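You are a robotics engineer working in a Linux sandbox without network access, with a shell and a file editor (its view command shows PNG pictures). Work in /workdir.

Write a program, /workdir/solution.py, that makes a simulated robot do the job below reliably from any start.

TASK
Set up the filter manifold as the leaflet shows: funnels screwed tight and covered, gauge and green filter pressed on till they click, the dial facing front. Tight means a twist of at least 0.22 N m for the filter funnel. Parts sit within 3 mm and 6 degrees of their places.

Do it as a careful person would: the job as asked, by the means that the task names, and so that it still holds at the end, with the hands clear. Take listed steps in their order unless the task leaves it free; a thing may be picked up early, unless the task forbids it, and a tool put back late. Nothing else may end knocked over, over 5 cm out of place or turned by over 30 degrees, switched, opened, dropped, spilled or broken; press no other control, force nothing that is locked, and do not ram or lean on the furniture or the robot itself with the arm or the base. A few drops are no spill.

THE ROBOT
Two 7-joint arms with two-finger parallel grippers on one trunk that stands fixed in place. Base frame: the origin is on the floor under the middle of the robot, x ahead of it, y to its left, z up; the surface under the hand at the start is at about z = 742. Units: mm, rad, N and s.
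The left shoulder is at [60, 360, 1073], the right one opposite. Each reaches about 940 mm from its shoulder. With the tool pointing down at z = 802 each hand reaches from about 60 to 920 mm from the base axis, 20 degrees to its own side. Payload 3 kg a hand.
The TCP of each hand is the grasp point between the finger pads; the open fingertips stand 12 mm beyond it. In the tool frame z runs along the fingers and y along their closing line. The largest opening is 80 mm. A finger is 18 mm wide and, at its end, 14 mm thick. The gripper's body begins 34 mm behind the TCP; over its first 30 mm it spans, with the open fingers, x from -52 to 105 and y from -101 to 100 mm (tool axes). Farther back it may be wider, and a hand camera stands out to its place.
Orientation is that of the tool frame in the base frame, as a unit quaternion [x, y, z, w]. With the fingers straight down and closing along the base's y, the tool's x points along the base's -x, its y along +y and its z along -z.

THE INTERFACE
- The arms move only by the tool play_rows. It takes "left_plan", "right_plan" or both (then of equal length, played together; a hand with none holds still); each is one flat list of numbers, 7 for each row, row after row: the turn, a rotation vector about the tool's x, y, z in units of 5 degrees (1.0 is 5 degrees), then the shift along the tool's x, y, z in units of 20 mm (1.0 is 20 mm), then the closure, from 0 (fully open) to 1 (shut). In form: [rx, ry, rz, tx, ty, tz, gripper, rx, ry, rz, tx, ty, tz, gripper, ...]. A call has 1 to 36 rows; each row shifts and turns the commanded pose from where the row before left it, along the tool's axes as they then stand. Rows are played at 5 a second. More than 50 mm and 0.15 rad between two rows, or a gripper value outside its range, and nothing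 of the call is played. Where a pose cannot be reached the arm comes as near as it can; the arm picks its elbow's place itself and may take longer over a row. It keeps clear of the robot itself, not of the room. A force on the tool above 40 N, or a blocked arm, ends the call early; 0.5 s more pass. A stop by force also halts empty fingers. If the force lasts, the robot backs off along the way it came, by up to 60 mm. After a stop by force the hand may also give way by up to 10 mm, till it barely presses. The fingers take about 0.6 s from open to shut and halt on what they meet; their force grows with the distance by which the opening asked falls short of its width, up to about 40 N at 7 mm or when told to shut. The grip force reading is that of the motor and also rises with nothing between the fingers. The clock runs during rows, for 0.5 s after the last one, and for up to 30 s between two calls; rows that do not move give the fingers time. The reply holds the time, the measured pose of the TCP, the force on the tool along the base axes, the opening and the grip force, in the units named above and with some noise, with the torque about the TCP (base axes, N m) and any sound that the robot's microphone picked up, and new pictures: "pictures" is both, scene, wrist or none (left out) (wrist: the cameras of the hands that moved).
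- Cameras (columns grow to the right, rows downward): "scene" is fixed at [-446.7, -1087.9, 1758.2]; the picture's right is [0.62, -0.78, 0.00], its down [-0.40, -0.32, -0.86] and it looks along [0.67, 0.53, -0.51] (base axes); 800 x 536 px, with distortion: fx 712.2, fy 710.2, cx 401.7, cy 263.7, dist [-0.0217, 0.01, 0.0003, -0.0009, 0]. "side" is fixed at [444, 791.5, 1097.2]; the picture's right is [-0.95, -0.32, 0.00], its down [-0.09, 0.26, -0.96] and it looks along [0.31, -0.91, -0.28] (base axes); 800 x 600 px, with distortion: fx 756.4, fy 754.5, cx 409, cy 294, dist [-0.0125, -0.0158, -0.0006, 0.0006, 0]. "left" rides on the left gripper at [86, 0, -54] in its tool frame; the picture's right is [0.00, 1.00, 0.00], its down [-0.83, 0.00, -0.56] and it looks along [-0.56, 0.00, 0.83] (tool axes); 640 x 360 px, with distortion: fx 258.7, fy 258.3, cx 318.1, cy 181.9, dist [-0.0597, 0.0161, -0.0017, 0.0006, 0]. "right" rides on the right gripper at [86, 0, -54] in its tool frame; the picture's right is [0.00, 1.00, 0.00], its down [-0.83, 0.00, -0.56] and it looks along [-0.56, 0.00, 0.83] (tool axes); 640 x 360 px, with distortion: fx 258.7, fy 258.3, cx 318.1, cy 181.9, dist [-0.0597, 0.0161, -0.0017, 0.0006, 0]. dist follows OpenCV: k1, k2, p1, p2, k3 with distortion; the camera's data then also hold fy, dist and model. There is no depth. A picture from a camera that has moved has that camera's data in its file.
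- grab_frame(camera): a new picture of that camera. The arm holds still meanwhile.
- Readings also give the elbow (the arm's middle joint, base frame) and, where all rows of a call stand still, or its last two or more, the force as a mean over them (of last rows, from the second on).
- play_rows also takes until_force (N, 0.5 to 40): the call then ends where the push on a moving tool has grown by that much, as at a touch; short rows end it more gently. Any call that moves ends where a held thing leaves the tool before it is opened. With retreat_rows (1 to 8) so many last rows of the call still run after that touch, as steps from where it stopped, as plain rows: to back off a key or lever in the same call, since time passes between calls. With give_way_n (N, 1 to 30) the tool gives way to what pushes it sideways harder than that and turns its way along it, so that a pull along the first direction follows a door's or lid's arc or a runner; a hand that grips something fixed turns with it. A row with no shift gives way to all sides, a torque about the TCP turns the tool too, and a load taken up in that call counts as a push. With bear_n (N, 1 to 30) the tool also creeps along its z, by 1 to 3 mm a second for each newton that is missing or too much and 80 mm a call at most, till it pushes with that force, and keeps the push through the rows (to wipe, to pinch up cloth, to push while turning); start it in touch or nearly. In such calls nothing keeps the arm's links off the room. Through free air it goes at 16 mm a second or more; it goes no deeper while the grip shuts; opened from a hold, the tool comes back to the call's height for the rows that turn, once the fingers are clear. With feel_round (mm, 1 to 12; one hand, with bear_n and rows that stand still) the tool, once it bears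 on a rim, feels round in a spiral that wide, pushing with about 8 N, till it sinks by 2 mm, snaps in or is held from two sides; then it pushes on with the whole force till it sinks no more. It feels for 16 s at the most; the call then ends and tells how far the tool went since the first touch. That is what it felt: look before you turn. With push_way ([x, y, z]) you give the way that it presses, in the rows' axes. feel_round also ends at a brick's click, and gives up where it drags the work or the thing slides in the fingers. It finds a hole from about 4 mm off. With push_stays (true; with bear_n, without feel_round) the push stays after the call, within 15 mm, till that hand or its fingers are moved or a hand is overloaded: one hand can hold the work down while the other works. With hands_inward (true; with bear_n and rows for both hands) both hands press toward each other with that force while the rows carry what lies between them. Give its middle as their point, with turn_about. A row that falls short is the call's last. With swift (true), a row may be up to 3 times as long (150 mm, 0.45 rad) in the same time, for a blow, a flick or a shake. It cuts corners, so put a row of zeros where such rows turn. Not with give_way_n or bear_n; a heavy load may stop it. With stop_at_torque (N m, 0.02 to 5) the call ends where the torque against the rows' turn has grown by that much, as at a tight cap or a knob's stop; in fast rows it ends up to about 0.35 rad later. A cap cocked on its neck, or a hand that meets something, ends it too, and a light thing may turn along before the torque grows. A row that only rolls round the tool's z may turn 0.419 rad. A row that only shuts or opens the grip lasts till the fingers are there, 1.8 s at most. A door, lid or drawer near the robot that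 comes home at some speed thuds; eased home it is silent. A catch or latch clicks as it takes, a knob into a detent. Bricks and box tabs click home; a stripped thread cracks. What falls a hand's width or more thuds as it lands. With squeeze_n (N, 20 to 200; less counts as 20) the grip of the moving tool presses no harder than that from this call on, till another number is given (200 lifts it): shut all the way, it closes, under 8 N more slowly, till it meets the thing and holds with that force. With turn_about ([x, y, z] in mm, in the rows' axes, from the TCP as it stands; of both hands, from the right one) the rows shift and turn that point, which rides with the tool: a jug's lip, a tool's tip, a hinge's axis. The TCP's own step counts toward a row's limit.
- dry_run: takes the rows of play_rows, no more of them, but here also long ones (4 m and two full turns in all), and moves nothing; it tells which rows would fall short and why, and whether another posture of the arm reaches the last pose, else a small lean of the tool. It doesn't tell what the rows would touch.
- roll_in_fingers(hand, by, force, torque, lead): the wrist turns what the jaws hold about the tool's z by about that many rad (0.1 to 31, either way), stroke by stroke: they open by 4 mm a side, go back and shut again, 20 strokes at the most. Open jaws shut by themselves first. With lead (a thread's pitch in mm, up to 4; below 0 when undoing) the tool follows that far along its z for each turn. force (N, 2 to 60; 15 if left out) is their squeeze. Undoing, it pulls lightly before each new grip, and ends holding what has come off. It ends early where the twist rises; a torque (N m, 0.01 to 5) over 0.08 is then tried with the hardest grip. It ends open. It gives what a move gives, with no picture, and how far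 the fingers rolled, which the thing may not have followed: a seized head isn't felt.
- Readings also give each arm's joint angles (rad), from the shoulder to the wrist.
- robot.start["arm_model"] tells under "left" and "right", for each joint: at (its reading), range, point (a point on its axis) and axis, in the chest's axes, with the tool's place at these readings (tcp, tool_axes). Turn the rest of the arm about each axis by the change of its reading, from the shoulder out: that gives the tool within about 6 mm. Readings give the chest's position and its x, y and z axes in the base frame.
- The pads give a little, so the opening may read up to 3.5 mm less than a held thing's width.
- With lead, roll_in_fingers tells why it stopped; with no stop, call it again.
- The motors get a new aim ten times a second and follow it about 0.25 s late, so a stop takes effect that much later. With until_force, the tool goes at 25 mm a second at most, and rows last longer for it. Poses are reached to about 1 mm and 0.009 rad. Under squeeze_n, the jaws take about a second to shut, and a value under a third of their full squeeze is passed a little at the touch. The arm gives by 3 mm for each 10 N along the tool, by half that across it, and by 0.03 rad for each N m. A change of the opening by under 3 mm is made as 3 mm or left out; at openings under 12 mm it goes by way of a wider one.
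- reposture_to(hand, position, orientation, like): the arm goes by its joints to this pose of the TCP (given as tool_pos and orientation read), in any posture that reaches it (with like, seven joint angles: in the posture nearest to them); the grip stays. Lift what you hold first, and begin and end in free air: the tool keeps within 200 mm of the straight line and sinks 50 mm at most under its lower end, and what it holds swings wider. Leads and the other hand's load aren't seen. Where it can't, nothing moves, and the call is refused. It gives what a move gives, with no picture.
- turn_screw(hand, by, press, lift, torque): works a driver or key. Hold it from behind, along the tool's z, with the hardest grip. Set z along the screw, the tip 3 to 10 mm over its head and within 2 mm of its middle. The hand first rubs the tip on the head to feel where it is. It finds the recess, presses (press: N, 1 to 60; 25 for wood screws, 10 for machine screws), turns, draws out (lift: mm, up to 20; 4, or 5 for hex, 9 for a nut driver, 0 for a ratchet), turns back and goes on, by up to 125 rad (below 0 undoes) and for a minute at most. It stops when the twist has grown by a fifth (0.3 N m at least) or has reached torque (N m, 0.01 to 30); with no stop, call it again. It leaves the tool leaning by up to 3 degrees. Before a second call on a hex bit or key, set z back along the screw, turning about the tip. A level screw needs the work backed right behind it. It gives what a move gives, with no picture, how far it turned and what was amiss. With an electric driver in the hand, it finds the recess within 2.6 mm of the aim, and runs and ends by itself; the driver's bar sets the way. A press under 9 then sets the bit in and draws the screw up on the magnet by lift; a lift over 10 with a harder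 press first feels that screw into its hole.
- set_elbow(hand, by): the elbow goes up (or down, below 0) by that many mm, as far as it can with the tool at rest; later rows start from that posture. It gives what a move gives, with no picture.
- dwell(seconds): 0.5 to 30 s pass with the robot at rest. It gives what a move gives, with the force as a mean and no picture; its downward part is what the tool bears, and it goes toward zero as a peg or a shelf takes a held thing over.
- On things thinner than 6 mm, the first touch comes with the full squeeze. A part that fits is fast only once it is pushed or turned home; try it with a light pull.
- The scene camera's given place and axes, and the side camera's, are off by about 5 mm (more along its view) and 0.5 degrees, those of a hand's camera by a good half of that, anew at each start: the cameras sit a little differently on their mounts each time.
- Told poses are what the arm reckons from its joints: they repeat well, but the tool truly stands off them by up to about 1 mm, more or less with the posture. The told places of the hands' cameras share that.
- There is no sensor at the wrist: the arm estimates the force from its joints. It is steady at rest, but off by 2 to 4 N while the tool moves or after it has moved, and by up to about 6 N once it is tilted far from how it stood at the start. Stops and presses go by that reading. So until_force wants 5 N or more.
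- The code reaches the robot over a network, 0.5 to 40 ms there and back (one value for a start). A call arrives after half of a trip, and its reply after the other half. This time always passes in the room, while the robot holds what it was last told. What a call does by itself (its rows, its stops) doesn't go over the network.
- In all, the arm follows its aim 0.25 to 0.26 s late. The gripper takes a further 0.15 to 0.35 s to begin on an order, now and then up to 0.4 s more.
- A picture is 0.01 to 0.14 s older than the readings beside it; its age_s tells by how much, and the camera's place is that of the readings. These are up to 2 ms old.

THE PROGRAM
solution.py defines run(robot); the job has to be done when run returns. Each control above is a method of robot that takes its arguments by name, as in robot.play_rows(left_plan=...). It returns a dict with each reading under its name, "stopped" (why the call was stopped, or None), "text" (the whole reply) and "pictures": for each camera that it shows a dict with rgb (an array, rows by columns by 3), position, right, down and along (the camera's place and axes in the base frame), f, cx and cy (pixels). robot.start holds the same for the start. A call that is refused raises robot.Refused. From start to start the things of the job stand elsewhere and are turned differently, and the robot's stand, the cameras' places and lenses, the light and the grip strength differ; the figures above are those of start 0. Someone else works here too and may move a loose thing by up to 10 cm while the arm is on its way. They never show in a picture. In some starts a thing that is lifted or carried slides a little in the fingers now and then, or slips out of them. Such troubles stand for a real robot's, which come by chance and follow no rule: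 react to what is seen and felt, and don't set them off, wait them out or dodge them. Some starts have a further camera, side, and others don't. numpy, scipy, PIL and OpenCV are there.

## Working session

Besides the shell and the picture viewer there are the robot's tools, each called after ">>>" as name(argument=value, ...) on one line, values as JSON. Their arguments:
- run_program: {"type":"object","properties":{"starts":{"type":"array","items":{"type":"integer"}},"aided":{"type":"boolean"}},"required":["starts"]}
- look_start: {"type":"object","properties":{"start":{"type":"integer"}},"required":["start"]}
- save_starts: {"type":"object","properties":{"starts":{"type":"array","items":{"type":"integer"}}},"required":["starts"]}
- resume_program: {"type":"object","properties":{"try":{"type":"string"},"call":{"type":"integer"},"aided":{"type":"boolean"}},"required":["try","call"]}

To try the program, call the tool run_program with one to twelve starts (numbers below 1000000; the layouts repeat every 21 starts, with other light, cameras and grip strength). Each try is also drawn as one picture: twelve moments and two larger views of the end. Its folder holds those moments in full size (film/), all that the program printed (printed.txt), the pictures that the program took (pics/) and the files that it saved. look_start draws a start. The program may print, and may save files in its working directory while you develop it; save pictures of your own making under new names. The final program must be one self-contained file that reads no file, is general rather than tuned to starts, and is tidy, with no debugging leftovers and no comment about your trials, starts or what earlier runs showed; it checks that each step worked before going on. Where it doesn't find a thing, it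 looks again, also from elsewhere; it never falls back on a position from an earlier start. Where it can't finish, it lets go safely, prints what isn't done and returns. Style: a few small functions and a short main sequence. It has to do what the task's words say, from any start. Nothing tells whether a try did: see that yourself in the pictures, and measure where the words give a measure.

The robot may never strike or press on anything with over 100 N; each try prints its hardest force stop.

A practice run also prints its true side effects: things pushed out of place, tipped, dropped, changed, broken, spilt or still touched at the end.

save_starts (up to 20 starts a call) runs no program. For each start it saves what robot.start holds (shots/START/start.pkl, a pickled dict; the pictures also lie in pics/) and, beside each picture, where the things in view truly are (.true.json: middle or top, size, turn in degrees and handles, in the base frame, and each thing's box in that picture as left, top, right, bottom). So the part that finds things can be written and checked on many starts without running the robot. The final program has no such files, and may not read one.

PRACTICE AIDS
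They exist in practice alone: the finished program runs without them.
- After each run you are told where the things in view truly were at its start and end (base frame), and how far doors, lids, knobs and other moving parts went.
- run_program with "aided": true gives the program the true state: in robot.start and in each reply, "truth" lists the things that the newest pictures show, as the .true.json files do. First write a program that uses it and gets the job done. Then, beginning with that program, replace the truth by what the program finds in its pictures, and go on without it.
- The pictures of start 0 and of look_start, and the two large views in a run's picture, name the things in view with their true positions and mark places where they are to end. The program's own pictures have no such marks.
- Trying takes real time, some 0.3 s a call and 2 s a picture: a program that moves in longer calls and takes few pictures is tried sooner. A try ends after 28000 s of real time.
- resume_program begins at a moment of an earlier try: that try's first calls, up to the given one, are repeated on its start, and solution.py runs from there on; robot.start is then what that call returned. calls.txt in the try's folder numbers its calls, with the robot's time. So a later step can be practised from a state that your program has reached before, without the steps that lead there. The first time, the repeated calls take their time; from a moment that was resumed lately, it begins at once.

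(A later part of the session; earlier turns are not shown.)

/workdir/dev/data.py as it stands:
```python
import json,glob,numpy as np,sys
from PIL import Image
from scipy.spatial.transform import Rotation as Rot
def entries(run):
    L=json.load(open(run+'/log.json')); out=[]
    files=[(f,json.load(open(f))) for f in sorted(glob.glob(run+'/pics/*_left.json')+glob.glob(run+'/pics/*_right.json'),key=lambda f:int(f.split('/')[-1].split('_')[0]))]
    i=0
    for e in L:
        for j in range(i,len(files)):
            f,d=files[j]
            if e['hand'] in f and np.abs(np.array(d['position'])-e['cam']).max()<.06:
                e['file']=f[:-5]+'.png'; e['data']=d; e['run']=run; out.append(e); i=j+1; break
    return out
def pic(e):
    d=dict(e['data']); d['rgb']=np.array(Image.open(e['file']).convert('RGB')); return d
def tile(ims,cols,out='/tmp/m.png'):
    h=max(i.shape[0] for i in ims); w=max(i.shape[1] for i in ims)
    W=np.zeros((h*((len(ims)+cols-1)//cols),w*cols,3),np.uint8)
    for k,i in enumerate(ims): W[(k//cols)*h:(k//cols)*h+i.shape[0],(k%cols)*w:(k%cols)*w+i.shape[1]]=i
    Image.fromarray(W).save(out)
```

```bash
cd /workdir && cat src/c_hands.py src/d_bench.py
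```

```text
# ---------------------------------------------------------------- hands

class Setback(Exception):
    """A step did not work out, and can be tried again after a new look."""


class Stuck(Exception):
    """A step failed in a way that trying again could only make worse."""


# In tool axes: where the pads bear; points on a finger's tip and back; points on the body, camera and wrist.
PAD = 4 * Z
FINGER_BACK = np.array([*grid((-9, 0, 9), (0, 7), [12]), *[
    (x, np.interp(z, (-23, -5, 12), (26, 18, 14)), z) for x in (-10, 0, 10) for z in range(-24, 13, 4)]])
BODY = np.vstack([grid(span(22, 11), np.linspace(-101, 101, 21), [-34]), grid((-22, 22), span(100, 20), [-70]),
                  grid((-52, -40), span(18, 9), (-43, -81)), grid([96], span(13, 13), [-46]),
                  grid((45, 60, 75, 110), span(13, 13), [-63]),
                  *[turned(np.arange(0, 360, 20)).apply([60, 0, z]) for z in (-100, -150, -200, -250)]])


def fingers(opening):
    finger = FINGER_BACK + Y * opening / 2
    return np.r_[finger, finger * [1, -1, 1]] - PAD


def spread(points, rots):
    """The points as each of the rotations turns them."""
    return points @ np.swapaxes(rots.as_matrix(), -1, -2)


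def facing(heading, lean):
    """The tool's orientation with the fingers down, their tips leaning out toward the heading."""
    return turned(heading, 180 - lean)


def wrapped(degrees):
    return (degrees + 180) % 360 - 180


class Hand:
    """One arm; its position is that of the pads, and `load` is what it holds, in its own axes."""

    def __init__(self, robot, name, side):
        self.robot, self.name, self.side, self.reply = robot, name, side, robot.start
        self.shoulder = np.array([60, 360 * side, 1073])
        self.closure, self.load, self.clicked, self.camera = 0, None, False, None

    def read(self, what):
        return np.array(self.reply[f'{self.name}_{what}'], float)

    rot = property(lambda self: Rot.from_quat(self.read('orientation')))
    pos = property(lambda self: self.read('tool_pos') + self.rot.apply(PAD))
    held = property(lambda self: self.load.carried(self.pos, self.rot))

    def hold(self, thing):
        self.load = thing.carried(-self.rot.inv().apply(self.pos), self.rot.inv())

    def plumb(self, rot):
        """This orientation, corrected if the load would hang askew in it."""
        hanging = self.load.carried(0, rot)
        return hanging.settled(25).rot * self.load.rot.inv() if hanging.tilt > 3.5 else rot

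    def shot(self):
        return self.reply['pictures'][self.name], self.read('tool_pos'), self.rot, self.read('opening')

    def stretch(self, pos, rot):
        """How far the wrist is from the shoulder."""
        along = rot.apply(Z)
        way = pos - 211 * along - self.shoulder
        return norm(way - 88 * unit(way - along * (way * along).sum(-1, keepdims=True)))

    def bearing(self, pos):
        return np.degrees(np.arctan2(pos[..., 1] - self.shoulder[1], pos[..., 0] - self.shoulder[0]))

    def twist(self, pos, rot):
        """How far the hand is turned about the vertical from the middle of the wrist's range."""
        x, y = rot.as_quat().T[:2]
        return wrapped(2 * np.degrees(np.arctan2(-x, y)) - self.bearing(pos) + 45 * self.side)

    def between(self, start, end, step, turn):
        """Poses from start to end, at most so many mm and degrees apart, turning within the wrist's range."""
        swing = self.twist(*end) + self.bearing(end[0]) - self.twist(*start) - self.bearing(start[0])
        rest = ((turned(swing) * start[1]).inv() * end[1]).as_rotvec()
        count = max(norm(end[0] - start[0]) / step, np.hypot(swing, 1.1 * np.degrees(norm(rest))) / turn)
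        share = np.linspace(0, 1, int(count) + 2)
        return (start[0] + np.outer(share, end[0] - start[0]),
                turned(share * swing) * start[1] * Rot.from_rotvec(np.outer(share, rest)))

    def play(self, rows, **options):
        self.reply = self.robot.play_rows(**{f'{self.name}_plan': np.ravel(rows).tolist()}, **options)
        self.clicked |= bool(re.search('heard.*(snap|click)', self.reply['text']))
        if self.load and (self.read('opening') < 3 or 'left the tool' in self.reply['text']):
            lost, self.load = self.load, None
            raise Setback(f'the {lost.kind.name} slipped out of the fingers')

    def move(self, *poses, step=35, turn=7, pictures='none', **options):
        """Moves through the poses, and tells whether something stopped it on the way."""
        path = [(self.pos, self.rot)]
        for pose in poses:
            points, rots = self.between(path[-1], pose, step, turn)
            path += [(points[i], rots[i]) for i in range(1, len(points))]
        rows = [np.r_[(a.inv() * b).as_rotvec(degrees=True) / 5, (a.inv().apply(q - b.apply(PAD) - p) + PAD) / 20,
                      self.closure] for (p, a), (q, b) in zip(path, path[1:] + path[-1:])]
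        while rows:
            self.play(rows[:36], pictures='none' if rows[36:] else pictures, **options)
            rows = [] if self.reply['stopped'] or 'out of reach' in self.reply['text'] else rows[36:]
        return bool(self.reply['stopped'])

    def go(self, *poses, **options):
        """Moves through free air, and checks that the hand arrives."""
        pos, rot = poses[-1]
        if self.move(*poses, **options) or norm(self.pos - pos) > 6 or (self.rot * rot.inv()).magnitude() > 0.07:
            raise Setback(f'the {self.name} hand did not get to {pos.round()}')

    def unwind(self):
        """Brings the arm back to its first posture, if its shoulder has wound away from that."""
        first = np.array(self.robot.start[f'{self.name}_joint angles'])
        if abs(self.read('joint angles') - first)[:3].max() > 0.9:
            with suppress(self.robot.Refused):
                self.reply = self.robot.reposture_to(hand=self.name, position=self.read('tool_pos').tolist(),
                                                     orientation=self.rot.as_quat().tolist(), like=first.tolist())

    def look(self, *poses, **options):
        self.go(*poses, pictures='wrist', **options)
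        return View(*self.shot(), *self.camera)

    def check_load(self, view):
        held = track_held(self.held, view)
        if held.score < 0.25:
            raise Setback(f'the {held.kind.name} has shifted in the fingers')
        self.hold(held)

    def jaws(self, opening):
        self.closure = max(0, 1 - opening / 80)
        self.play([[0] * 6 + [self.closure]] * 2)

    def release(self, room=12):
        self.load = None
        self.jaws(self.read('opening') + room)


# ---------------------------------------------------------------- the bench

STEPS = [(GAUGE, NIPPLES[0]), (FILTER, NIPPLES[1])] + [(k, y) for k in (SUPPORT, FUNNEL, COVER) for y in STATIONS]
LIKELY, SURE = 0.6, 0.85
# In the manifold's axes: tops of its feet and levers, and the slope behind it where the leaflet leans.
FITTINGS = np.vstack([[(x, y, min(56, 72 - abs(x))) for x in span(62, 2) for y in (-123, -120, -117, 117, 120, 123)],
                      grid(np.arange(-32, -10, 2), np.add.outer(STATIONS, span(4, 2)).ravel(), [70]),
                      [(95 + 0.6 * z, y, z) for y in span(220, 2) for z in range(0, 240, 3)]])
LANE = 110
SOCKET = grid(span(10, 2), span(10, 2), [21])
# Heights that the hand's body keeps over the bare bench, over the trays, and everywhere else.
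BARE, TRAY, CLUTTER = 5, 19, 62
# What it costs a plan to bring the hand within so many mm of something.
CROWDING = {0: 200, 2: 30, 4: 6, 6: 3, 14: 1}


def cells(points):
    """Row and column of each point in a map of the bench with cells of 2 mm."""
    index = np.clip(np.rint((points[..., :2] - [300, -900]) / 2), 0, [399, 799]).astype(np.int32)
    return index[..., 0], index[..., 1]


def around(points, margin):
    """Which cells of the map lie within the margin of the area that the points span."""
    outside = np.ones((400, 800), np.uint8)
    cv2.fillConvexPoly(outside, cv2.convexHull(np.stack(cells(np.array(points))[::-1], -1)), 0)
    return cv2.distanceTransform(outside, cv2.DIST_L2, 5) < margin / 2


def sits(seat, views):
    """Whether the pictures show the part that belongs on this seat there."""
    found = fit(seat, nearest(views, seat))
    return found.score > 0.38 and found.matches(seat, 4.5, 6.5)


class Bench:
    """What is known of the things on the bench."""

    def __init__(self):
        self.manifold = None
        self.loose = []         # parts that lie about
        self.laid_out = []      # the parts as they were first found
        self.done = []          # steps that are done
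        self.doubted = []       # finds that a close look did not bear out

    table = property(lambda self: self.manifold.pos[2] if self.manifold else 742)
    things = property(lambda self: [self.manifold, *self.loose])
    to_do = property(lambda self: [step for step in STEPS if step not in self.done])

    def seat(self, kind, y):
        return Thing(kind, self.manifold.at([0, y, kind.seat]), self.manifold.rot)

    def lane(self, pos, y):
        """Places that lead to a seat over the bare bench, so that nothing is carried along over the manifold."""
        x0, y0, _ = self.manifold.rot.inv().apply(pos - self.manifold.pos)
        return self.manifold.at([[-LANE, np.clip(y0, -200, 200), 0]] * int(x0 > -LANE) + [[-LANE, y, 0]])

    def stock(self, kind):
        return [part for part in self.loose if part.kind is kind]

    def missing(self, kind):
        return len(self.stock(kind)) < sum(k is kind for k, _ in self.to_do)

    def note(self, done):
        self.done = done
        self.manifold = replace(self.manifold, extras=[
            lathe.placed(np.array([0, y, kind.seat])) for kind, y in done for lathe in kind.lathes])

    def find_manifold(self, views):
        found = fit(self.manifold, nearest(views, self.manifold), self.loose, LEVEL) if self.manifold else Thing(MANIFOLD)
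        for view in sorted(views, key=lambda v: abs(v.eye[1] - np.mean([w.eye[1] for w in views]))):
            if found.score < 0.75:
                found = best([found, *search(found, view, views, self.table)])
        if found.score > 0.5:
            self.manifold = found.settled()
        return found.score > 0.5

    def review(self, views):
        """Forgets the parts that are no longer where they were, covers on the funnels included."""
        loose = [fit(part, nearest(views, part), [t for t in self.things if t is not part]) for part in self.loose]
        self.loose = [part.settled() for part in loose if part.score > SURE]
        self.note([(kind, y) for kind, y in self.done if kind is not COVER or sits(self.seat(kind, y), views)])

    def find(self, kind, fresh, views, height, fallen):
        """Adds the likeliest things of this kind in the fresh pictures, as long as some are missing."""
        found = [thing for view in fresh if self.missing(kind)
                 for thing in search(Thing(kind), view, views, self.table + height, self.things, fallen)]
        for thing in found:
            thing.score *= 0.8 ** sum(d.kind is kind and clash(thing, d) for d in self.doubted)
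        for thing in sorted(found, key=lambda thing: -thing.score):
            if (self.missing(kind) and thing.score > LIKELY and thing.bottom > self.table - 7
                    and not any(clash(thing, other) for other in self.things)):
                self.loose.append(thing.settled())

    def take_stock(self, fresh, views):
        """Looks for the parts that are missing: on the bench and, once the work has begun, also on the manifold."""
        self.review(views)
        for kind in PARTS:
            self.find(kind, fresh, views, 3, fallen=bool(self.laid_out))
        for kind in PARTS if self.laid_out else ():
            self.find(kind, fresh, views, kind.seat + 6, fallen=True)
        self.laid_out = self.laid_out or list(self.loose)

    def refind(self, part, view):
        """The loose part as a close picture shows it."""
        self.loose.remove(part)
        found = track(part, view, self.things, FREE, grid(span(12, 1.2), span(12, 1.2), span(3, 3)))
        if found.score < 0.5 or any(clash(found, other) for other in self.loose):
            self.doubted.append(part)
            raise Setback(f'the {part.kind.name} is not where it was')
        self.loose.append(found.settled())
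        return self.loose[-1]

    def refind_manifold(self, view, held):
        found = track(self.manifold, view, [held, *self.loose], NUDGED, grid(span(8, 1), span(8, 1), [0]))
        if found.score < 0.45:
            raise Setback('the manifold is not where it was')
        self.manifold = found.settled()

    def relief(self, but):
        """For each margin, a map of the heights that the hand has to stay above."""
        places = np.array([thing.pos for thing in (self.manifold, *self.laid_out)])
        floor = np.where(around(np.r_[places, places * Y], 105), BARE, CLUTTER)
        for side in (1, -1):
            tray = places[side * (places[:, 1] - places[0, 1]) > 0]
            floor = np.maximum(floor, TRAY * around(tray, 65)) if len(tray) else floor
        points = np.vstack([self.manifold.at(FITTINGS), *[thing.cloud for thing in self.things if thing is not but],
                            *[SOCKET + [*p.pos[:2], self.table] for p in self.laid_out if p.kind not in (FUNNEL, COVER)]])
        tops = np.zeros(floor.shape, np.float32)
        np.maximum.at(tops, cells(points), points[:, 2])
        return {margin: np.maximum(self.table + floor, margin + cv2.dilate(
            tops, cv2.getStructuringElement(cv2.MORPH_ELLIPSE, (margin + 1,) * 2))) for margin in CROWDING}


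# ---------------------------------------------------------------- planning

SWINGS = span(150, 5)


@dataclass
class Plan:
    """How to take a part (`hold`: the tool's orientation in the part's axes) and how to put it down again,
    on its seat or, as a step on the way, at a spot on the bench."""
    cost: float
    hand: Hand
    part: Thing
    hold: Rot
    end: Rot
    spot: np.ndarray


def grasp(part, hold):
    """The hand's pose for holding a part, with the fingertips just clear of what it lies on."""
    height, width = part.grip
    pos, rot = part.at(Z * height), part.rot * hold
    lowest = pos[2] + spread(fingers(width + 24), rot)[..., 2].min(-1)
    return pos + np.multiply.outer(np.maximum(part.bottom + 1 - lowest, 0), Z), rot


class Planner:
    """Chooses hand, grip and route for one part; `failed` holds poses that did not work out."""

    def __init__(self, bench, hands, failed, part):
        self.bench, self.hands, self.failed, self.part, self.relief = bench, hands, failed, part, bench.relief(part)

    def crowding(self, pos, rots, opening):
        tips = pos[..., None, :] + spread(fingers(min(opening, 80)), rots)
        tips[..., 2] = np.maximum(tips[..., 2], self.bench.table + TRAY + 1)
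        points = np.concatenate([tips, pos[..., None, :] + spread(BODY - PAD, rots)], -2)
        where = cells(points)
        return sum(cost * (points[..., 2] < self.relief[margin][where]).any(-1) for margin, cost in CROWDING.items())

    def strain(self, hand, pos, rots):
        stretch, twist = hand.stretch(pos, rots), hand.twist(pos, rots)
        cost = 0.5 * np.maximum(stretch - 680, 0) + 20 * np.maximum(stretch - 702, 0)
        cost += 0.05 * abs(twist - 45 * hand.side + hand.bearing(pos) / 2) + 5 * np.maximum(abs(twist) - 145, 0)
        for who, where, rot in self.failed:
            cost += 15 * (who is hand) * (norm(pos - where) < 30) * np.exp(-((rots * rot.inv()).magnitude() / 0.5) ** 2)
        return cost

    @cached_property
    def spot(self):
        """A bare place in front of the manifold that both hands reach."""
        spots = self.bench.manifold.at(grid((-185, -210, -160), span(120, 15), [0]))
        ground = self.relief[14][cells(spots[:, None] + grid(span(32, 8), span(48, 8), [0]))]
        wanted = np.clip(self.bench.manifold.pos + [-185, 30, 0], [0, -130, 0], [np.inf, 0, np.inf])
        return spots[np.argmin(norm(spots - wanted) + 200 * (ground - self.bench.table).mean(1))]

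    def plans(self, part, seat, spot):
        """Each hand's best way to take the part to its seat or, given a spot, to stand it up there."""
        kind, (height, width) = part.kind, part.grip
        holds = grid(range(0, 360, 90 if kind is GAUGE else 5), range(-180, 180, 5))
        axes = (part.rot * facing(*holds.T)).as_matrix()
        holds = holds[(axes[:, 2, 2] < -0.55) & (abs(axes[:, 2, 1]) < abs(axes[:, 2, 1]).min() + 0.3)]
        pos, rots = grasp(part, facing(*holds.T))
        taking = self.crowding(pos, rots, width + 24) + 40 * abs(rots.apply(Y)[:, 2])
        taking += 0.3 * (pos[:, 2] - part.at(Z * height)[2]) ** 2
        ends = grid(range(0, 360, 5), span(55, 5))
        end_pos, end_rots = (seat.pos if spot is None else spot) + Z * max(height, 20), seat.rot * facing(*ends.T)
        giving = self.crowding(end_pos, end_rots, width + 12) + 0.4 * abs(ends[:, 1] - kind.lean)
        askew = abs(holds[:, 1:] - ends[:, 1]) + 0.15 * (kind is GAUGE) * abs(wrapped(holds[:, :1] - ends[:, 0]))
        for hand in self.hands:
            costs = np.add.outer(taking + self.strain(hand, pos, rots), giving + self.strain(hand, end_pos, end_rots))
            costs += askew * (1000 if spot is None else 0.8)
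            i, j = np.unravel_index(costs.argmin(), costs.shape)
            yield Plan(costs[i, j], hand, part, facing(*holds[i]), end_rots[j], spot)

    def choices(self, seat):
        """The workable next moves that bring the part nearer to the seat."""
        detour = 6 + min(plan.cost for plan in self.plans(seat.resting(self.spot), seat, None))
        return [replace(plan, cost=plan.cost + extra) for spot, extra in ((None, 0), (self.spot, detour))
                for plan in self.plans(self.part, seat, spot) if plan.cost < CROWDING[0]]

    def swing_costs(self, hand, pos, rot, opening):
        rots = turned(SWINGS) * rot
        return self.crowding(pos, rots, opening) + self.strain(hand, pos, rots)

    def berth(self, hand):
        """The hand's orientation, turned about the vertical to suit putting its load on the spot."""
        costs = self.swing_costs(hand, self.spot + Z * (hand.pos[2] - hand.held.bottom), hand.rot, 80)
        return turned(SWINGS[costs.argmin()]) * hand.rot

    def stroke(self, hand, pos, rot):
        """Start and angle of the longest free clockwise turn of the hand about the vertical, a quarter at most."""
        free = SWINGS[self.swing_costs(hand, pos, rot, 66) < CROWDING[2]]
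        run = max(np.split(free, np.flatnonzero(np.diff(free) > 5) + 1), key=len)
        if len(run) < 4:
            raise Setback('there is no room to turn the funnel')
        run = run[max(0, (len(run) - 19) // 2):][:19]
        return turned(run[-1]) * rot, run[-1] - run[0]

    def rakes(self):
        """For each hand that can: cost, hand, and a pose with its shut fingers as far behind the part as they get."""
        heading, lean, behind = grid(range(0, 360, 10), span(50, 5), range(0, 48, 2)).T
        pos = self.part.middle + np.outer(behind, self.bench.manifold.rot.apply(X))
        pos[:, 2] = max(pos[0, 2], self.bench.table + 22)
        rots = self.bench.manifold.rot * facing(heading, lean)
        for hand in self.hands:
            costs = self.crowding(pos, rots, 0) + self.strain(hand, pos, rots) + 0.1 * abs(lean) + 1.5 * (48 - behind)
            if costs.min() < CROWDING[0]:
                yield costs.min(), hand, pos[costs.argmin()], rots[costs.argmin()]

    def route(self, hand, pos, rot, via=()):
        """Poses that lead up, over all that is in the way, and down to this pose."""
        poses = [(hand.pos, hand.rot), *[(place, rot) for place in (*via, pos)]]
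        shape = np.vstack([fingers(80), BODY - PAD, hand.load.cloud[::11] if hand.load else PAD])
        ground, height = np.maximum(self.relief[14], self.relief[0] + 14), max(pos[2], hand.pos[2])
        for start, end in zip(poses, poses[1:]):
            points, rots = hand.between(start, end, 8, 4)
            swept = spread(shape, rots)
            height = max(height, (ground[cells(points[:, None] + swept)] - swept[..., 2]).max() + 3)
        return [(np.r_[place[:2], height], turn) for place, turn in poses] + [(pos, rot)]
```

```bash
cd /workdir && cat src/e_job.py; cat dev/wrap.py dev/x_drop.py
```

```text
# ---------------------------------------------------------------- the job

THREAD_PITCH, THREAD_TURN, NIP, TIGHT = 3, 720, 6, 0.55
PROBES = [0 * X, *turned(np.array([0, 180, 90, 270])).apply(2 * X), *turned(np.arange(0, 360, 60)).apply(3.8 * X)]


def insert(hand, seat, rot):
    """Lowers the held part onto its seat, feeling for the opening if it meets the rim."""
    home = seat.pos - rot.apply(hand.load.pos)
    for probe in PROBES:
        hand.go((home + probe + Z * (seat.kind.depth + 4), rot), step=6)
        for _ in range(2):
            hand.move((home + probe - 4 * Z, rot), step=1.5, until_force=6)
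            if hand.pos[2] - home[2] < seat.kind.depth / 2 + 0.5:
                return
    raise Setback(f'the {seat.kind.name} does not go onto its seat')


def press(hand):
    """Pushes down in small steps, yielding sideways, till the part clicks; then takes the push off."""
    calm, aim = hand.read('ft_force'), hand.pos[2]
    while not hand.clicked and hand.read('ft_force')[2] < 33 and hand.pos[2] - aim < 36:
        hand.move((hand.pos + 0.2 * (hand.read('ft_force') - calm) * [1, 1, 0] - 3 * Z, hand.rot), step=1.6)
        aim = hand.pos[2] if hand.reply['stopped'] else aim - 3
        if hand.reply['stopped']:
            break
    hand.move((hand.pos + Z * max(0, hand.pos[2] - aim - 1), hand.rot), step=5)
    if not hand.clicked:
        raise Setback(f'the {hand.load.kind.name} did not click')
    hand.release()


def leave(hand, seat):
    """Lets go of a part that only rests on its seat, and looks whether it sits right."""
    hand.release()
    if not sits(seat, [hand.look((hand.pos + 60 * Z, hand.rot), step=15)]):
        raise Setback(f'the {seat.kind.name} does not sit right')


def screw(hand, rot, longest):
    """Turns the funnel down stroke by stroke, then nips it up till two fresh grips meet the torque."""
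    top, total, stops = hand.pos, 0, []

    def level(angle):
        return top - Z * THREAD_PITCH * min(angle, THREAD_TURN) / 360

    while total < THREAD_TURN + 360 and stops[-3:] != ['early'] * 3:
        slack = THREAD_TURN - NIP - total
        stroke, pace = (min(slack, longest), 3) if slack > 3 else (max(slack + 2.5 * NIP, NIP), 1.5)
        stopped = hand.move((level(total + stroke) - 0.7 * Z, turned(-stroke) * rot), turn=pace, stop_at_torque=TIGHT)
        total += max(1, hand.twist(top, rot) - hand.twist(top, hand.rot))
        firm = slack <= 3 and (stopped or hand.read('wrist_torque')[2] > TIGHT - 0.1)
        stops.append('firm' if firm else 'early' if stopped else None)
        hand.release(8)
        if stops[-3:].count('firm') == 2:
            return
        hand.move((level(total), rot))
        hand.jaws(0)
    hand.release(8)
    raise Stuck('a funnel does not screw tight')


class Job:
    def __init__(self, robot):
        self.hands = Hand(robot, 'left', 1), Hand(robot, 'right', -1)
        self.bench, self.failed, self.trying = Bench(), [], []

    def planner(self, part=None):
        return Planner(self.bench, self.hands, self.failed, part)

    def plan(self, parts, seat):
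        plans = [plan for part in parts for plan in self.planner(part).choices(seat)]
        return min(plans, key=lambda plan: plan.cost, default=None)

    def overhead(self, hand, pos, rot):
        """Poses that lead to a place high above the bench."""
        return (np.r_[hand.pos[:2], max(hand.pos[2], self.bench.table + 230)], hand.rot), (pos, rot)

    def park(self, but=None):
        for hand in self.hands:
            pos = np.array([640, 460 * hand.side, self.bench.table + 300])
            if hand is not but and norm(hand.pos - pos) > 20:
                hand.move(*self.overhead(hand, pos, facing(0, 0)), step=40)
                hand.unwind()

    def sweep(self, x):
        """Pictures from a row of places above the bench; the first ones also calibrate the cameras."""
        views = []
        for hand, places in zip(self.hands, ((20, 160, 300), (-540, -400, -260, -120))):
            self.park(but=hand)
            hand.jaws(80)
            shots = []
            for y in places:
                pos = np.array([x, y, self.bench.table + 231])
                hand.move(*self.overhead(hand, pos, facing(0, -10)), step=40, pictures='wrist')
                shots.append(hand.shot())
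            hand.camera = hand.camera or calibrate([View(*shot, np.zeros(6), None) for shot in shots])
            views += [View(*shot, *hand.camera) for shot in shots]
        return views

    def survey(self):
        """Finds the manifold and the parts, looking from elsewhere while some are missing."""
        views, seen = [], False
        for x in (680, 740, 600):
            fresh = self.sweep(x)
            views += fresh
            if self.bench.find_manifold(fresh):
                self.bench.take_stock(fresh, views)
                seen = True
                if not any(map(self.bench.missing, PARTS)):
                    return
        if not seen:
            raise Stuck('the manifold is not to be seen')

    def rake(self, part):
        """Sweeps a part that no grip reaches out into the open, if it lies close in front of the manifold."""
        ahead = self.bench.manifold.rot.apply(X)
        gap, ways = (self.bench.manifold.pos - part.middle) @ ahead, list(self.planner(part).rakes())
        self.bench.doubted.append(part)
        if 0 < gap < 130 and ways:
            _, hand, pos, rot = min(ways, key=lambda way: way[0])
            self.park(but=hand)
            self.trying, hand.closure = [(hand, pos, rot)], 1
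            hand.go(*self.planner().route(hand, pos + 55 * Z, rot))
            hand.move((pos, rot), step=3, until_force=6)
            hand.move((hand.pos - ahead * (140 - gap + (pos - part.middle) @ ahead), rot), step=5, until_force=15)
        self.bench.loose.remove(part)

    def approach(self, seat):
        """Brings a hand over a part, looking from two heights, till the part is seen to lie still."""
        parts = self.bench.stock(seat.kind)
        parts = [part for part in parts if part.bottom > self.bench.table + 40] or parts
        for _ in range(5):
            plan = self.plan(parts, seat)
            if not plan:
                for part in parts[:1]:
                    self.rake(part)
                raise Setback(f'no {seat.kind.name} could be taken')
            hand, part = plan.hand, plan.part
            self.park(but=hand)
            self.trying = [(hand, *grasp(part, plan.hold))]
            hand.closure = max(0, 1 - (part.grip[1] + 24) / 80)
            for rise in (75, 28):
                pos, rot = grasp(part, plan.hold)
                route = self.planner().route(hand, pos + Z * rise, rot) if part is plan.part else [(pos + Z * rise, rot)]
                part = self.bench.refind(part, hand.look(*route))
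                if not part.matches(plan.part, 6, 7):
                    break
            else:
                return replace(plan, part=part)
            parts = [part]
        raise Setback(f'the {seat.kind.name} does not lie still')

    def pick(self, seat):
        plan = self.approach(seat)
        hand, part = plan.hand, plan.part
        pos, rot = grasp(part, plan.hold)
        hand.go((pos + 16 * Z, rot), (pos, rot), step=5, until_force=12)
        hand.jaws(0)
        hand.hold(part)
        hand.load = hand.load.moved(-Y * hand.load.at(Z * part.grip[0])[1])
        between = hand.load.cloud[(abs(hand.load.cloud[:, ::2]) < 9).all(1), 1]
        if abs(hand.read('opening') - 2 * between.max(initial=0)) > 5:
            hand.release()
            raise Setback(f'the fingers did not close on the {part.kind.name} as they should')
        self.bench.loose.remove(part)
        hand.go((hand.pos + 22 * Z, hand.rot), step=6)
        self.trying = []
        return plan

    def set_down(self, hand, spot, rot):
        """Puts the held part on the bench."""
        def home():
            hanging = hand.load.carried(0, rot)
            return hanging.resting(spot).pos - hanging.pos

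        hand.go(*self.planner().route(hand, home() + 20 * Z, rot), step=30)
        for _ in range(3):
            hand.move((home() - 8 * Z, rot), step=2, until_force=6)
            if hand.pos[2] < home()[2] + 3:
                break
        self.bench.loose.append(hand.held.settled(25).resting(spot))
        hand.release(20)
        hand.go((hand.pos + 60 * Z, rot), step=15)

    def hover(self, hand, kind, y, rot):
        """Brings the held part over its seat, looking from two heights at how it hangs and where the seat is."""
        def above(gap):
            return self.bench.seat(kind, y).pos - hand.plumb(rot).apply(hand.load.pos) + Z * gap, hand.plumb(rot)

        lane = self.bench.lane(hand.pos, y)
        view = hand.look(*self.planner().route(hand, *above(kind.depth + 38), lane), step=30)
        hand.check_load(view)
        self.bench.refind_manifold(view, hand.held)
        view = hand.look(above(kind.depth + 14), step=8)
        hand.check_load(view)
        if kind is not FUNNEL:
            self.bench.refind_manifold(view, hand.held)
        return self.bench.seat(kind, y), hand.plumb(rot)

    def install(self, hand, kind, y, rot):
        """Brings the held part to its seat and fastens it there."""
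        if kind is FUNNEL:
            rot, stroke = self.planner().stroke(hand, self.bench.seat(kind, y).pos - rot.apply(hand.load.pos), rot)
        seat, rot = self.hover(hand, kind, y, rot)
        self.trying, hand.clicked = [(hand, hand.pos - 14 * Z, rot)], False
        insert(hand, seat, rot)
        if kind is FUNNEL:
            screw(hand, rot, stroke)
        elif kind in (GAUGE, FILTER):
            press(hand)
        else:
            leave(hand, seat)
        self.bench.note(self.bench.done + [(kind, y)])
        self.trying = []
        hand.go((np.r_[hand.pos[:2], seat.pos[2] + seat.grip[0] + 70], hand.rot), step=15)

    def mount(self, kind, y):
        for _ in range(8):
            plan = self.pick(self.bench.seat(kind, y))
            if plan.spot is None:
                return self.install(plan.hand, kind, y, plan.end)
            self.set_down(plan.hand, plan.spot, plan.end)
        raise Setback(f'the {kind.name} will not stand up')

    def let_go(self):
        """Empties the hands, and keeps in mind which pose did not work out."""
        self.failed, self.trying = self.failed + self.trying, []
        for hand in self.hands:
            with suppress(Setback):
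                if hand.load:
                    self.set_down(hand, self.planner().spot, self.planner().berth(hand))
            with suppress(Setback):
                if hand.load:
                    hand.move((np.r_[hand.pos[:2], self.bench.table], hand.rot), step=4, until_force=7)
                    hand.release()


def run(robot):
    job = Job(robot)
    for _ in range(16):
        try:
            job.survey()
            steps = job.bench.to_do
            if not steps or not job.bench.stock(steps[0][0]):
                break
            for kind, y in steps:
                job.mount(kind, y)
        except (Setback, robot.Refused) as setback:
            print(f'Looking again: {setback}.')
            job.let_go()
        except Stuck as reason:
            print(f'Giving up: {reason}.')
            break
    job.park()
    for kind, y in job.bench.to_do:
        print(f'Not done: the {kind.name} at {y} mm from the middle of the manifold.')


# ---- development logging
import json, sys, time, traceback
cv2.setNumThreads(0)
np.set_printoptions(suppress=True, precision=1, linewidth=200)
_LOG, _N, _TRUTH, _F = [], [0], [[]], []
_NAMES = {GAUGE: ('vacuum gauge', 67), FILTER: ('pump guard filter', 48), SUPPORT: ('membrane support', 26), FUNNEL: ('filter funnel', 80), COVER: ('funnel cover', 29), MANIFOLD: ('filter manifold', 90)}
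def _say(*a):
    if not _F: _F.append(open('trace.txt', 'w'))
    print(*a, file=_F[0], flush=True)
def _hl(r):
    h = np.degrees(np.arctan2(-r.apply(Y)[0], r.apply(Y)[1]))
    return '%d/%d/%d' % (round(h), round(np.degrees(np.arcsin((turned(-h) * r).apply(Z)[0]))), round(np.degrees(np.arcsin(r.apply(Y)[2]))))
def _tell(t):
    n, h = _NAMES[t.kind]; c = t.at(Z * h / 2); T = [o for o in _TRUTH[0] if o['name'] == n]
    s = f"{t.kind.name.split()[1]} s {t.score:.2f} at {c} tilt {t.tilt:.0f}"
    if t.kind in (GAUGE, MANIFOLD): s += ' yaw %.1f' % np.degrees(np.arctan2(*t.rot.apply(X)[1::-1]))
    if T:
        o = min(T, key=lambda o: norm(c - o['centre'])); s += f" ERR {c - o['centre']} tilt {o['tilt']}" + (f" yaw {o['yaw'] + 90}" if t.kind in (GAUGE, MANIFOLD) else '')
    return s
def _wrap(owner, name, after):
    f = owner[name] if isinstance(owner, dict) else getattr(owner, name)
    def g(*a, **k):
        r = f(*a, **k); after(r, *a, **k); return r
    owner.__setitem__(name, g) if isinstance(owner, dict) else setattr(owner, name, g)
def _stack(): return [f.name for f in traceback.extract_stack() if f.name in ('park', 'sweep', 'approach', 'pick', 'set_down', 'install', 'insert', 'press', 'screw', 'let_go', 'release', 'jaws', 'review', 'refind', 'refind_manifold', 'check_load', 'confirm', 'hover', 'leave', 'free', 'rake')]
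class _Robot:
    def __init__(s, robot): s.robot, s.start, s.Refused = robot, robot.start, robot.Refused
    def __getattr__(s, k): return getattr(s.robot, k)
    def play_rows(s, **k):
        l = s.robot.play_rows(**k); _N[0] += 1; n = 'left' if 'left_plan' in k else 'right'; h = _JOB[0].hands[n == 'right']; tag = '.'.join(_stack()[-2:])
        extra = [x[:130] for x in l['text'].split('\n') if not x.startswith(('left_', 'right_', 'chest', 'clock', 'truth')) and 'joints allow' not in x and 'stops so far' not in x]
        _say(_N[0], tag, n[0], 't', l['clock'], l[n + '_tool_pos'], _hl(Rot.from_quat(l[n + '_orientation'])), 'F', l[n + '_ft_force'], 'Tz', l[n + '_wrist_torque'][2], 'o', l[n + '_opening'], 'j%.1f' % l[n + '_joint angles'][0], extra or '')
        if l.get('pictures'):
            _TRUTH[0] = l.get('truth', []) + (_TRUTH[0] if tag == 'sweep' and _LOG and _LOG[-1]['tag'] == 'sweep' else [])
            e = dict(n=_N[0], tag=tag, hand=n, pos=l[n + '_tool_pos'], quat=l[n + '_orientation'], opening=l[n + '_opening'], truth=l.get('truth', []), cam=list(map(float, l['pictures'][n]['position'])))
            if h.load: e['load'] = [h.load.kind.name, list(h.load.pos), list(h.load.rot.as_quat())]
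            _LOG.append(e)
        return l
def _dump():
    for e in _LOG:
        c = _JOB[0].hands[e['hand'] == 'right'].camera
        if c: e['mount'], e['grey'] = [list(map(float, x)) for x in c]
    json.dump(_LOG, open('log.json', 'w'))
_JOB = []
_wrap(Hand, 'unwind', lambda r, s: _say('## unwind', s.name, s.read('joint angles'), s.pos))
_wrap(Job, '__init__', lambda r, s, robot: _JOB.append(s))
_wrap(Job, 'survey', lambda r, s: [_say('## survey', _tell(t)) for t in s.bench.things if t] + [_say('## done', len(s.bench.done), 'cpu %.0f' % time.process_time())])
_wrap(Job, 'plan', lambda p, *a: p and _say('## plan', p.part.kind.name, p.hand.name, '%.0f' % p.cost, _hl(p.part.rot * p.hold), '>', _hl(p.end), p.spot))
_wrap(globals(), 'track', lambda r, t, *a, **k: _say('##', _stack()[-1], _tell(r), 'moved', r.middle - t.middle))
_wrap(globals(), 'fit', lambda r, t, *a, **k: sys._getframe(2).f_code.co_name in ('review', 'sits') and _say('##', sys._getframe(2).f_code.co_name, _tell(r), 'moved', r.middle - t.middle))
Setback.__init__ = lambda s, m: (_say('## SETBACK', m), Exception.__init__(s, m))[1]
_run = run
def run(robot):
    try: _run(_Robot(robot))
    finally: _dump(); _say('## END cpu %.0f' % time.process_time())

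# ---- development: forced drops
_play0, _RNG, _DROPS = _Robot.play_rows, [], [0]
_P = {GAUGE: .4, FILTER: .4, SUPPORT: .3, FUNNEL: .35, COVER: .35}
def _play(s, **k):
    if not _RNG: _RNG.append(np.random.default_rng(int(abs(s.start['pictures']['scene']['position'][0]) * 1000)))
    rng = _RNG[0]; n = 'left' if 'left_plan' in k else 'right'; h = _JOB[0].hands[n == 'right']; rows = np.reshape(k[n + '_plan'], (-1, 7)).copy()
    if h.load and _stack()[-1] in ('hover',) and 'let_go' not in _stack() and len(rows) > 10 and 'until_force' not in k and _DROPS[0] < 6 and rng.random() < _P[h.load.kind]:
        _DROPS[0] += 1; i = int(rng.integers(len(rows) - 7, len(rows) - 3)); rows = np.r_[rows, rows[-1:], rows[-1:]][:i + 3]; rows[i:, 6] = max(0, 1 - (h.read('opening') + 8) / 80)
        _say('## FORCED DROP', h.load.kind.name, 'row', i, 'of', len(k[n + '_plan']) // 7)
        l = _play0(s, **{n + '_plan': rows.ravel().tolist()}, pictures='none'); up = Rot.from_quat(l[n + '_orientation']).inv().apply(Z)
        return _play0(s, **{n + '_plan': [0, 0, 0, *up, rows[-1, 6]] * 3 + [0, 0, 0, 0, 0, 0, 1] * 2}, pictures='none')
    return _play0(s, **k)
_Robot.play_rows = _play
```

```bash
cd /workdir && cat dev/vis.py dev/story.py dev/show.py dev/stats.py dev/ed.py; ls runs/020_start121; ls runs/020_start121/pics | head -20
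```

```text
import sys,os,pickle,time; sys.path[:0]=['/workdir/dev','/workdir/src']
os.environ['OMP_NUM_THREADS']=os.environ['OPENBLAS_NUM_THREADS']='1'
from data import *
for f in sorted(glob.glob('/workdir/src/[a-z]_*.py')): exec(compile(open(f).read(),f,'exec'))
cv2.setNumThreads(0)
from multiprocessing import Pool
np.set_printoptions(suppress=True,precision=2,linewidth=200)
RUNS=sorted(glob.glob('/workdir/runs/01[345]*'))
def raw(e): return View(pic(e),np.array(e['pos']),Rot.from_quat(e['quat']),e['opening'],np.zeros(6),np.ones(3)*100)
def mounts(fresh=False):
    if not fresh and os.path.exists('/tmp/mounts2.pkl'): return pickle.load(open('/tmp/mounts2.pkl','rb'))
    M={}
    for r in RUNS:
        E=entries(r)
        for h in ('left','right'):
            M[r,h]=calibrate([raw(e) for e in [e for e in E if e['hand']==h and e['tag']=='survey'][:2]])
    pickle.dump(M,open('/tmp/mounts2.pkl','wb')); return M
MOUNTS=mounts()
def view(e):
    m=(np.array(e['mount']),np.array(e['grey'])) if 'mount' in e else MOUNTS[e['run'],e['hand']]
    return View(pic(e),np.array(e['pos']),Rot.from_quat(e['quat']),e['opening'],*m)
def draw(v,pts,s=3,col=(255,0,0),im=None,gain=1.4):
    if im is None: im=cv2.resize((255*(v.picture['rgb']/255.)**(1/gain)).astype(np.uint8),None,fx=s,fy=s,interpolation=cv2.INTER_CUBIC)
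    for p in v.project(pts): cv2.circle(im,tuple(np.rint(((p+.5)*s-.5)*4).astype(int).tolist()),4,col,-1,cv2.LINE_AA,2)
    return im
def crop(v,im,P,s,w,h):
    u=np.rint((v.project(P)+.5)*s).astype(int); im=np.pad(im,((h,h),(w,w),(0,0))); u=np.clip(u,0,v.size*s).astype(int)
    return im[u[1]+h//2:u[1]+h//2+h,u[0]+w//2:u[0]+w//2+w][::-1,::-1].copy()
def label(im,t):
    for i,l in enumerate(t.split('\n')): cv2.putText(im,l,(2,13+14*i),0,.45,(255,255,0))
    return im
NAMES={'vacuum gauge':(GAUGE,67),'pump guard filter':(FILTER,48),'membrane support':(SUPPORT,26),'filter funnel':(FUNNEL,80),'funnel cover':(COVER,29),'filter manifold':(MANIFOLD,90)}
HEIGHT={k:h for k,h in NAMES.values()}
def things(e):
    out=[]
    for t in e['truth']:
        if t['name'] in NAMES:
            k,h=NAMES[t['name']]
            o=Thing(k,np.array([*t['centre'][:2],(t['centre'][2]-h/2+t['foot_top_z'][0]+t['foot_top_z'][1]-h)/3]),turned(t['yaw']+90)); o.t=t; out.append(o)
    return out
def centre(t): return t.at(Z*HEIGHT[t.kind]/2)
def miss(t,T):
    c=[o for o in T if o.kind is t.kind]
    if not c: return np.ones(3)*999,None
    o=min(c,key=lambda o:norm(centre(t)-o.t['centre'])); return centre(t)-o.t['centre'],o
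import re,sys
L=open(f'/workdir/runs/{sys.argv[1].replace("_","_start")}/trace.txt').read().split('\n'); lo,hi=map(int,sys.argv[2:4]) if len(sys.argv)>2 else (0,9999)
def short(l):
    l=re.sub(r"stopped in row (\d+) \(\w+ hand\): the (\w+ \w+).*?['\"]\]",r"S\1 \2]",l); l=re.sub(r'\w+ hand out of reach, approached as far as the arm can: row \d+','REACH',l)
    l=re.sub(r' t \d+\.\d| Tz \S+| moved .*','',l); l=re.sub(r'(\d{2,})\.\d?(?=[ ,\]])',r'\1',l); return re.sub(r' +',' ',l.replace(',',''))[:190]
n=0;rev=[];odd=False
for i,l in enumerate(L):
    if l[:1].isdigit(): n=int(l.split()[0])
    if not lo<=n<=hi: continue
    if l.startswith('## review'): rev.append(l.split(' at ')[0][10:])
    if 'SETBACK' in l:
        print(short(L[i-2] if 'FORCED' in L[i-3] else L[i-1])); print('  !!',l[11:]); odd=True
    elif l.startswith('## survey') and n>20 and 'manifold' not in l and l.split(' at ')[0][10:] not in rev[-11:]: print(n,short(l))
    elif l.startswith('## plan') and float(l.split()[5])>18: print(n,short(l))
    elif re.search('leant|blocked|its limit|thud|crack|reach',l) and 'SETBACK' not in L[i+1]+L[i+2]: print(short(l))
exec(open('/workdir/dev/vis.py').read())
ims=[]
for a in sys.argv[1:]:
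    r,ns=a.split(':'); E=entries(glob.glob('/workdir/runs/'+r.replace('_','_start'))[0])
    for n in ns.split(','):
        e=[e for e in E if e['n']==int(n)][0]; ims.append(label(np.ascontiguousarray((255*(pic(e)['rgb'][::-1,::-1]/255)**.8).astype(np.uint8)),f"{r} {n} {e['tag']}"))
tile(ims,3 if len(ims)>4 or len(ims)==3 else 2)
import re,sys,glob,numpy as np
np.set_printoptions(suppress=True,precision=2,linewidth=200)
S={}
for f in sum([glob.glob(f'/workdir/runs/{a}*/trace.txt') for a in sys.argv[1:]],[]):
    tag='';k=0
    for l in open(f):
        if not l.startswith('##'):
            t=l.split()[1]; k=k+1 if t==tag else 0; tag=t
        m=re.match(r'## (\w+) (\w+) s (\S+) at .* tilt (\d+).* ERR \[(.*?)\] tilt (\d+)',l)
        if m: S.setdefault((m[1],m[2],k%2 if m[1] not in('survey','review') else 0),[]).append([float(m[3]),*map(float,m[5].split()),int(m[4])-int(m[6])])
for k in sorted(S):
    a=np.array(S[k]); g=a[np.abs(a[:,1:4]).max(1)<20]
    if len(g): print(*k,len(a),len(a)-len(g) or '','s',np.percentile(g[:,0],[0,20,50]),'mean',g[:,1:].mean(0).round(1),'max',abs(g[:,1:]).max(0).round(1))
def sub(p,*pairs):
    p='/workdir/'+p; s=open(p).read()
    for a,b in pairs:
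        assert s.count(a)==1,(p,a,s.count(a)); s=s.replace(a,b)
    open(p,'w').write(s)
calls.txt
film
film.png
log.json
pics
printed.txt
solution.py
trace.txt
000_left.json
000_left.png
000_right.json
000_right.png
000_scene.json
000_scene.png
000_side.json
000_side.png
003_left.json
003_left.png
005_left.json
005_left.png
006_left.json
006_left.png
010_right.json
010_right.png
011_right.json
011_right.png
012_right.json
012_right.png
```

```bash
cd /workdir && nproc; free -g; for s in 120 121 122 123 124 125; do echo == $s; grep -m 12 '## survey' runs/020_start$s/trace.txt | cut -c1-130; done
```

```text
2
               total        used        free      shared  buff/cache   available
Mem:               3           0           3           0           0           3
Swap:              0           0           0
== 120
## survey manifold s 0.89 at [831.4 -71.8 780.7] tilt 0 yaw 3.0 ERR [-1.6  0.2  0.7] tilt 0 yaw 3.0
## survey funnel s 1.16 at [ 764.3 -340.4  778.6] tilt 0 ERR [-0.7  0.6 -0.4] tilt 0
## survey funnel s 1.16 at [ 664.5 -344.1  778.5] tilt 0 ERR [-0.5  0.9 -0.5] tilt 0
## survey funnel s 0.64 at [ 865.  -336.8  775.6] tilt 0 ERR [-0.   1.2 -3.4] tilt 0
## survey support s 1.07 at [646.8 301.2 752.9] tilt 0 ERR [-0.2 -0.8 -0.1] tilt 0
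## survey support s 1.06 at [845.3 309.  754.6] tilt 0 ERR [-1.7 -1.   1.6] tilt 0
## survey support s 1.05 at [746.6 305.1 753.1] tilt 0 ERR [-0.4 -0.9  0.1] tilt 0
## survey cover s 1.22 at [ 668.4 -453.9  752.4] tilt 0 ERR [-0.6  1.1 -0.6] tilt 0
## survey cover s 1.16 at [ 768.2 -450.2  752.2] tilt 0 ERR [-0.8  0.8 -0.8] tilt 0
## survey cover s 1.08 at [ 867.9 -446.5  752.4] tilt 0 ERR [-1.1  1.5 -0.6] tilt 0
## survey filter s 0.94 at [816.1 203.  764.3] tilt 0 ERR [ 0.1 -1.   1.3] tilt 0
## survey gauge s 1.04 at [686.2 198.1 772.1] tilt 0 yaw 2.5 ERR [ 0.2 -0.9  0.1] tilt 0 yaw 2.0
== 121
## survey manifold s 0.96 at [815.5 -86.3 786.4] tilt 0 yaw 1.0 ERR [ 0.5 -1.3 -1.6] tilt 0 yaw 1.0
## survey funnel s 0.92 at [ 760.5 -347.6  788. ] tilt 0 ERR [-0.5 -0.6  1. ] tilt 0
## survey support s 1.13 at [611.3 295.6 760.9] tilt 0 ERR [ 0.3 -0.4 -0.1] tilt 0
## survey support s 1.10 at [712.7 291.3 760.7] tilt 9 ERR [ 1.7  0.3 -0.3] tilt 0
## survey support s 1.10 at [811.4 285.8 760.9] tilt 0 ERR [ 0.4 -0.2 -0.1] tilt 0
## survey cover s 1.20 at [ 662.7 -459.4  761.1] tilt 0 ERR [-0.3 -0.4  0.1] tilt 0
## survey cover s 1.07 at [ 762.6 -457.7  760.7] tilt 0 ERR [-0.4 -0.7 -0.3] tilt 0
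## survey cover s 1.06 at [ 862.5 -456.   760.7] tilt 0 ERR [-0.5 -2.  -0.3] tilt 0
## survey filter s 1.09 at [771.4 182.6 771.6] tilt 0 ERR [ 0.4 -0.4  0.6] tilt 0
## survey gauge s 1.03 at [641.6 188.9 779.5] tilt 0 yaw -2.7 ERR [ 0.6 -0.1 -0.5] tilt 0 yaw -3.0
## survey funnel s 0.95 at [ 861.1 -345.9  784.3] tilt 0 ERR [ 0.1 -1.9 -2.7] tilt 0
## survey funnel s 0.84 at [ 660.5 -349.4  786.6] tilt 0 ERR [-0.5 -0.4 -0.4] tilt 0
== 122
## survey manifold s 0.99 at [806.4 -82.9 777.8] tilt 0 yaw 0.1 ERR [-0.6 -0.9  1.8] tilt 0 yaw 0.0
## survey funnel s 1.07 at [ 648.4 -342.7  775.6] tilt 0 ERR [0.4 0.3 0.6] tilt 0
## survey funnel s 1.02 at [ 748.6 -342.4  776.7] tilt 0 ERR [ 0.6 -0.4  1.7] tilt 0
## survey funnel s 0.89 at [ 849.  -342.3  774.2] tilt 0 ERR [ 1.  -0.3 -0.8] tilt 0
## survey support s 1.06 at [831.1 293.4 748.7] tilt 0 ERR [-0.9 -2.6 -0.3] tilt 0
## survey support s 1.03 at [630.8 289.6 748.7] tilt 0 ERR [-1.2 -2.4 -0.3] tilt 0
## survey support s 1.01 at [730.9 291.5 748.2] tilt 0 ERR [-1.1 -2.5 -0.8] tilt 0
## survey cover s 1.07 at [ 648.7 -452.8  749.9] tilt 0 ERR [ 0.7  0.2 -0.1] tilt 0
## survey cover s 1.02 at [ 848.6 -452.3  750.5] tilt 0 ERR [ 0.6 -0.3  0.5] tilt 0
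## survey cover s 0.91 at [ 748.6 -452.5  750.3] tilt 0 ERR [ 0.6 -0.5  0.3] tilt 0
## survey filter s 0.88 at [798.2 188.  760.2] tilt 0 ERR [-0.8 -2.   1.2] tilt 0
## survey gauge s 1.02 at [668.4 185.4 768.7] tilt 0 yaw 0.6 ERR [-0.6 -2.6 -0.3] tilt 0 yaw 1.0
== 123
## survey manifold s 1.06 at [ 808.2 -118.5  778.1] tilt 0 yaw -2.0 ERR [ 2.2 -1.5 -1.9] tilt 0 yaw -2.0
## survey funnel s 1.24 at [ 738.9 -376.8  779. ] tilt 0 ERR [ 0.9 -1.8  0. ] tilt 0
## survey funnel s 1.19 at [ 638.8 -373.   779. ] tilt 0 ERR [ 0.8 -1.   0. ] tilt 0
## survey funnel s 1.08 at [ 837.6 -380.6  779.6] tilt 0 ERR [-0.4 -2.6  0.6] tilt 0
## survey support s 1.10 at [636.8 272.6 752.7] tilt 0 ERR [-0.2  0.6 -0.3] tilt 0
## survey support s 1.07 at [736.5 267.2 752.6] tilt 0 ERR [-0.5  0.2 -0.4] tilt 0
## survey support s 1.06 at [836.  261.8 752.6] tilt 0 ERR [-1.  -0.2 -0.4] tilt 0
## survey cover s 1.07 at [ 634.7 -483.1  754.2] tilt 0 ERR [-0.3 -1.1  0.2] tilt 0
## survey cover s 1.04 at [ 834.4 -490.6  754.5] tilt 0 ERR [-0.6 -2.6  0.5] tilt 0
## survey cover s 0.78 at [ 734.5 -486.9  754.3] tilt 0 ERR [-0.5 -1.9  0.3] tilt 0
## survey filter s 0.83 at [796.  159.  763.5] tilt 0 ERR [0.  0.  0.5] tilt 0
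## survey gauge s 0.94 at [666.4 166.1 771.5] tilt 0 yaw -2.9 ERR [ 0.4  0.1 -1.5] tilt 0 yaw -3.0
== 124
## survey manifold s 0.97 at [817.6 -94.6 776.6] tilt 0 yaw 0.7 ERR [-0.4 -0.6  0.6] tilt 0 yaw 1.0
## survey funnel s 1.18 at [ 761.2 -354.9  775.3] tilt 0 ERR [0.2 0.1 0.3] tilt 0
## survey funnel s 1.14 at [ 661.3 -356.1  774.9] tilt 0 ERR [ 0.3 -0.1 -0.1] tilt 0
## survey funnel s 0.74 at [ 862.6 -353.9  772.9] tilt 0 ERR [ 1.6  0.1 -2.1] tilt 0
## survey support s 1.11 at [844.6 284.  749.6] tilt 0 ERR [-0.4 -2.   0.6] tilt 0
## survey support s 1.11 at [645.4 290.2 748.4] tilt 0 ERR [ 0.4 -0.8 -0.6] tilt 0
## survey support s 1.09 at [745.4 287.1 748.5] tilt 0 ERR [ 0.4 -0.9 -0.5] tilt 0
## survey cover s 1.08 at [ 861.5 -463.4  749.9] tilt 0 ERR [-0.5  0.6  0.9] tilt 0
## survey cover s 1.07 at [ 662.5 -465.9  749.3] tilt 0 ERR [0.5 0.1 0.3] tilt 0
## survey cover s 1.02 at [ 762.3 -464.6  749.3] tilt 0 ERR [0.3 0.4 0.3] tilt 0
## survey filter s 0.86 at [807.5 180.3 760.2] tilt 0 ERR [ 0.5 -1.7  1.2] tilt 0
## survey gauge s 1.11 at [677.6 184.2 768.2] tilt 0 yaw -1.5 ERR [ 0.6 -0.8  0.2] tilt 0 yaw -2.0
== 125
## survey manifold s 1.04 at [ 821.5 -102.3  788. ] tilt 0 yaw -1.1 ERR [ 0.5 -1.3 -1. ] tilt 0 yaw -1.0
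## survey funnel s 1.14 at [ 757.3 -360.9  788.1] tilt 0 ERR [ 0.3 -0.9  0.1] tilt 0
## survey funnel s 1.06 at [ 657.4 -358.7  787.9] tilt 0 ERR [ 0.4 -0.7 -0.1] tilt 0
## survey funnel s 0.68 at [ 856.8 -363.   786.6] tilt 0 ERR [-0.2 -2.  -1.4] tilt 0
## survey support s 1.09 at [766.2 269.1 761.7] tilt 0 ERR [-0.8 -0.9 -0.3] tilt 0
## survey support s 1.08 at [865.8 267.3 761.5] tilt 0 ERR [-1.2 -1.7 -0.5] tilt 0
## survey support s 1.08 at [666.4 270.8 762.3] tilt 0 ERR [-0.6 -1.2  0.3] tilt 0
## survey cover s 0.99 at [ 855.  -472.9  762.4] tilt 0 ERR [-1.  -1.9 -0.6] tilt 0
## survey cover s 0.90 at [ 654.9 -468.7  762.8] tilt 0 ERR [-1.1 -0.7 -0.2] tilt 0
## survey cover s 0.76 at [ 754.6 -470.8  762.9] tilt 0 ERR [-1.4 -0.8 -0.1] tilt 0
## survey filter s 0.91 at [831.1 162.5 771.1] tilt 0 ERR [ 0.1 -1.5 -0.9] tilt 0
## survey gauge s 1.02 at [699.9 165.6 781.5] tilt 0 yaw -1.0 ERR [-1.1 -0.4 -0.5] tilt 0 yaw -1.0
```

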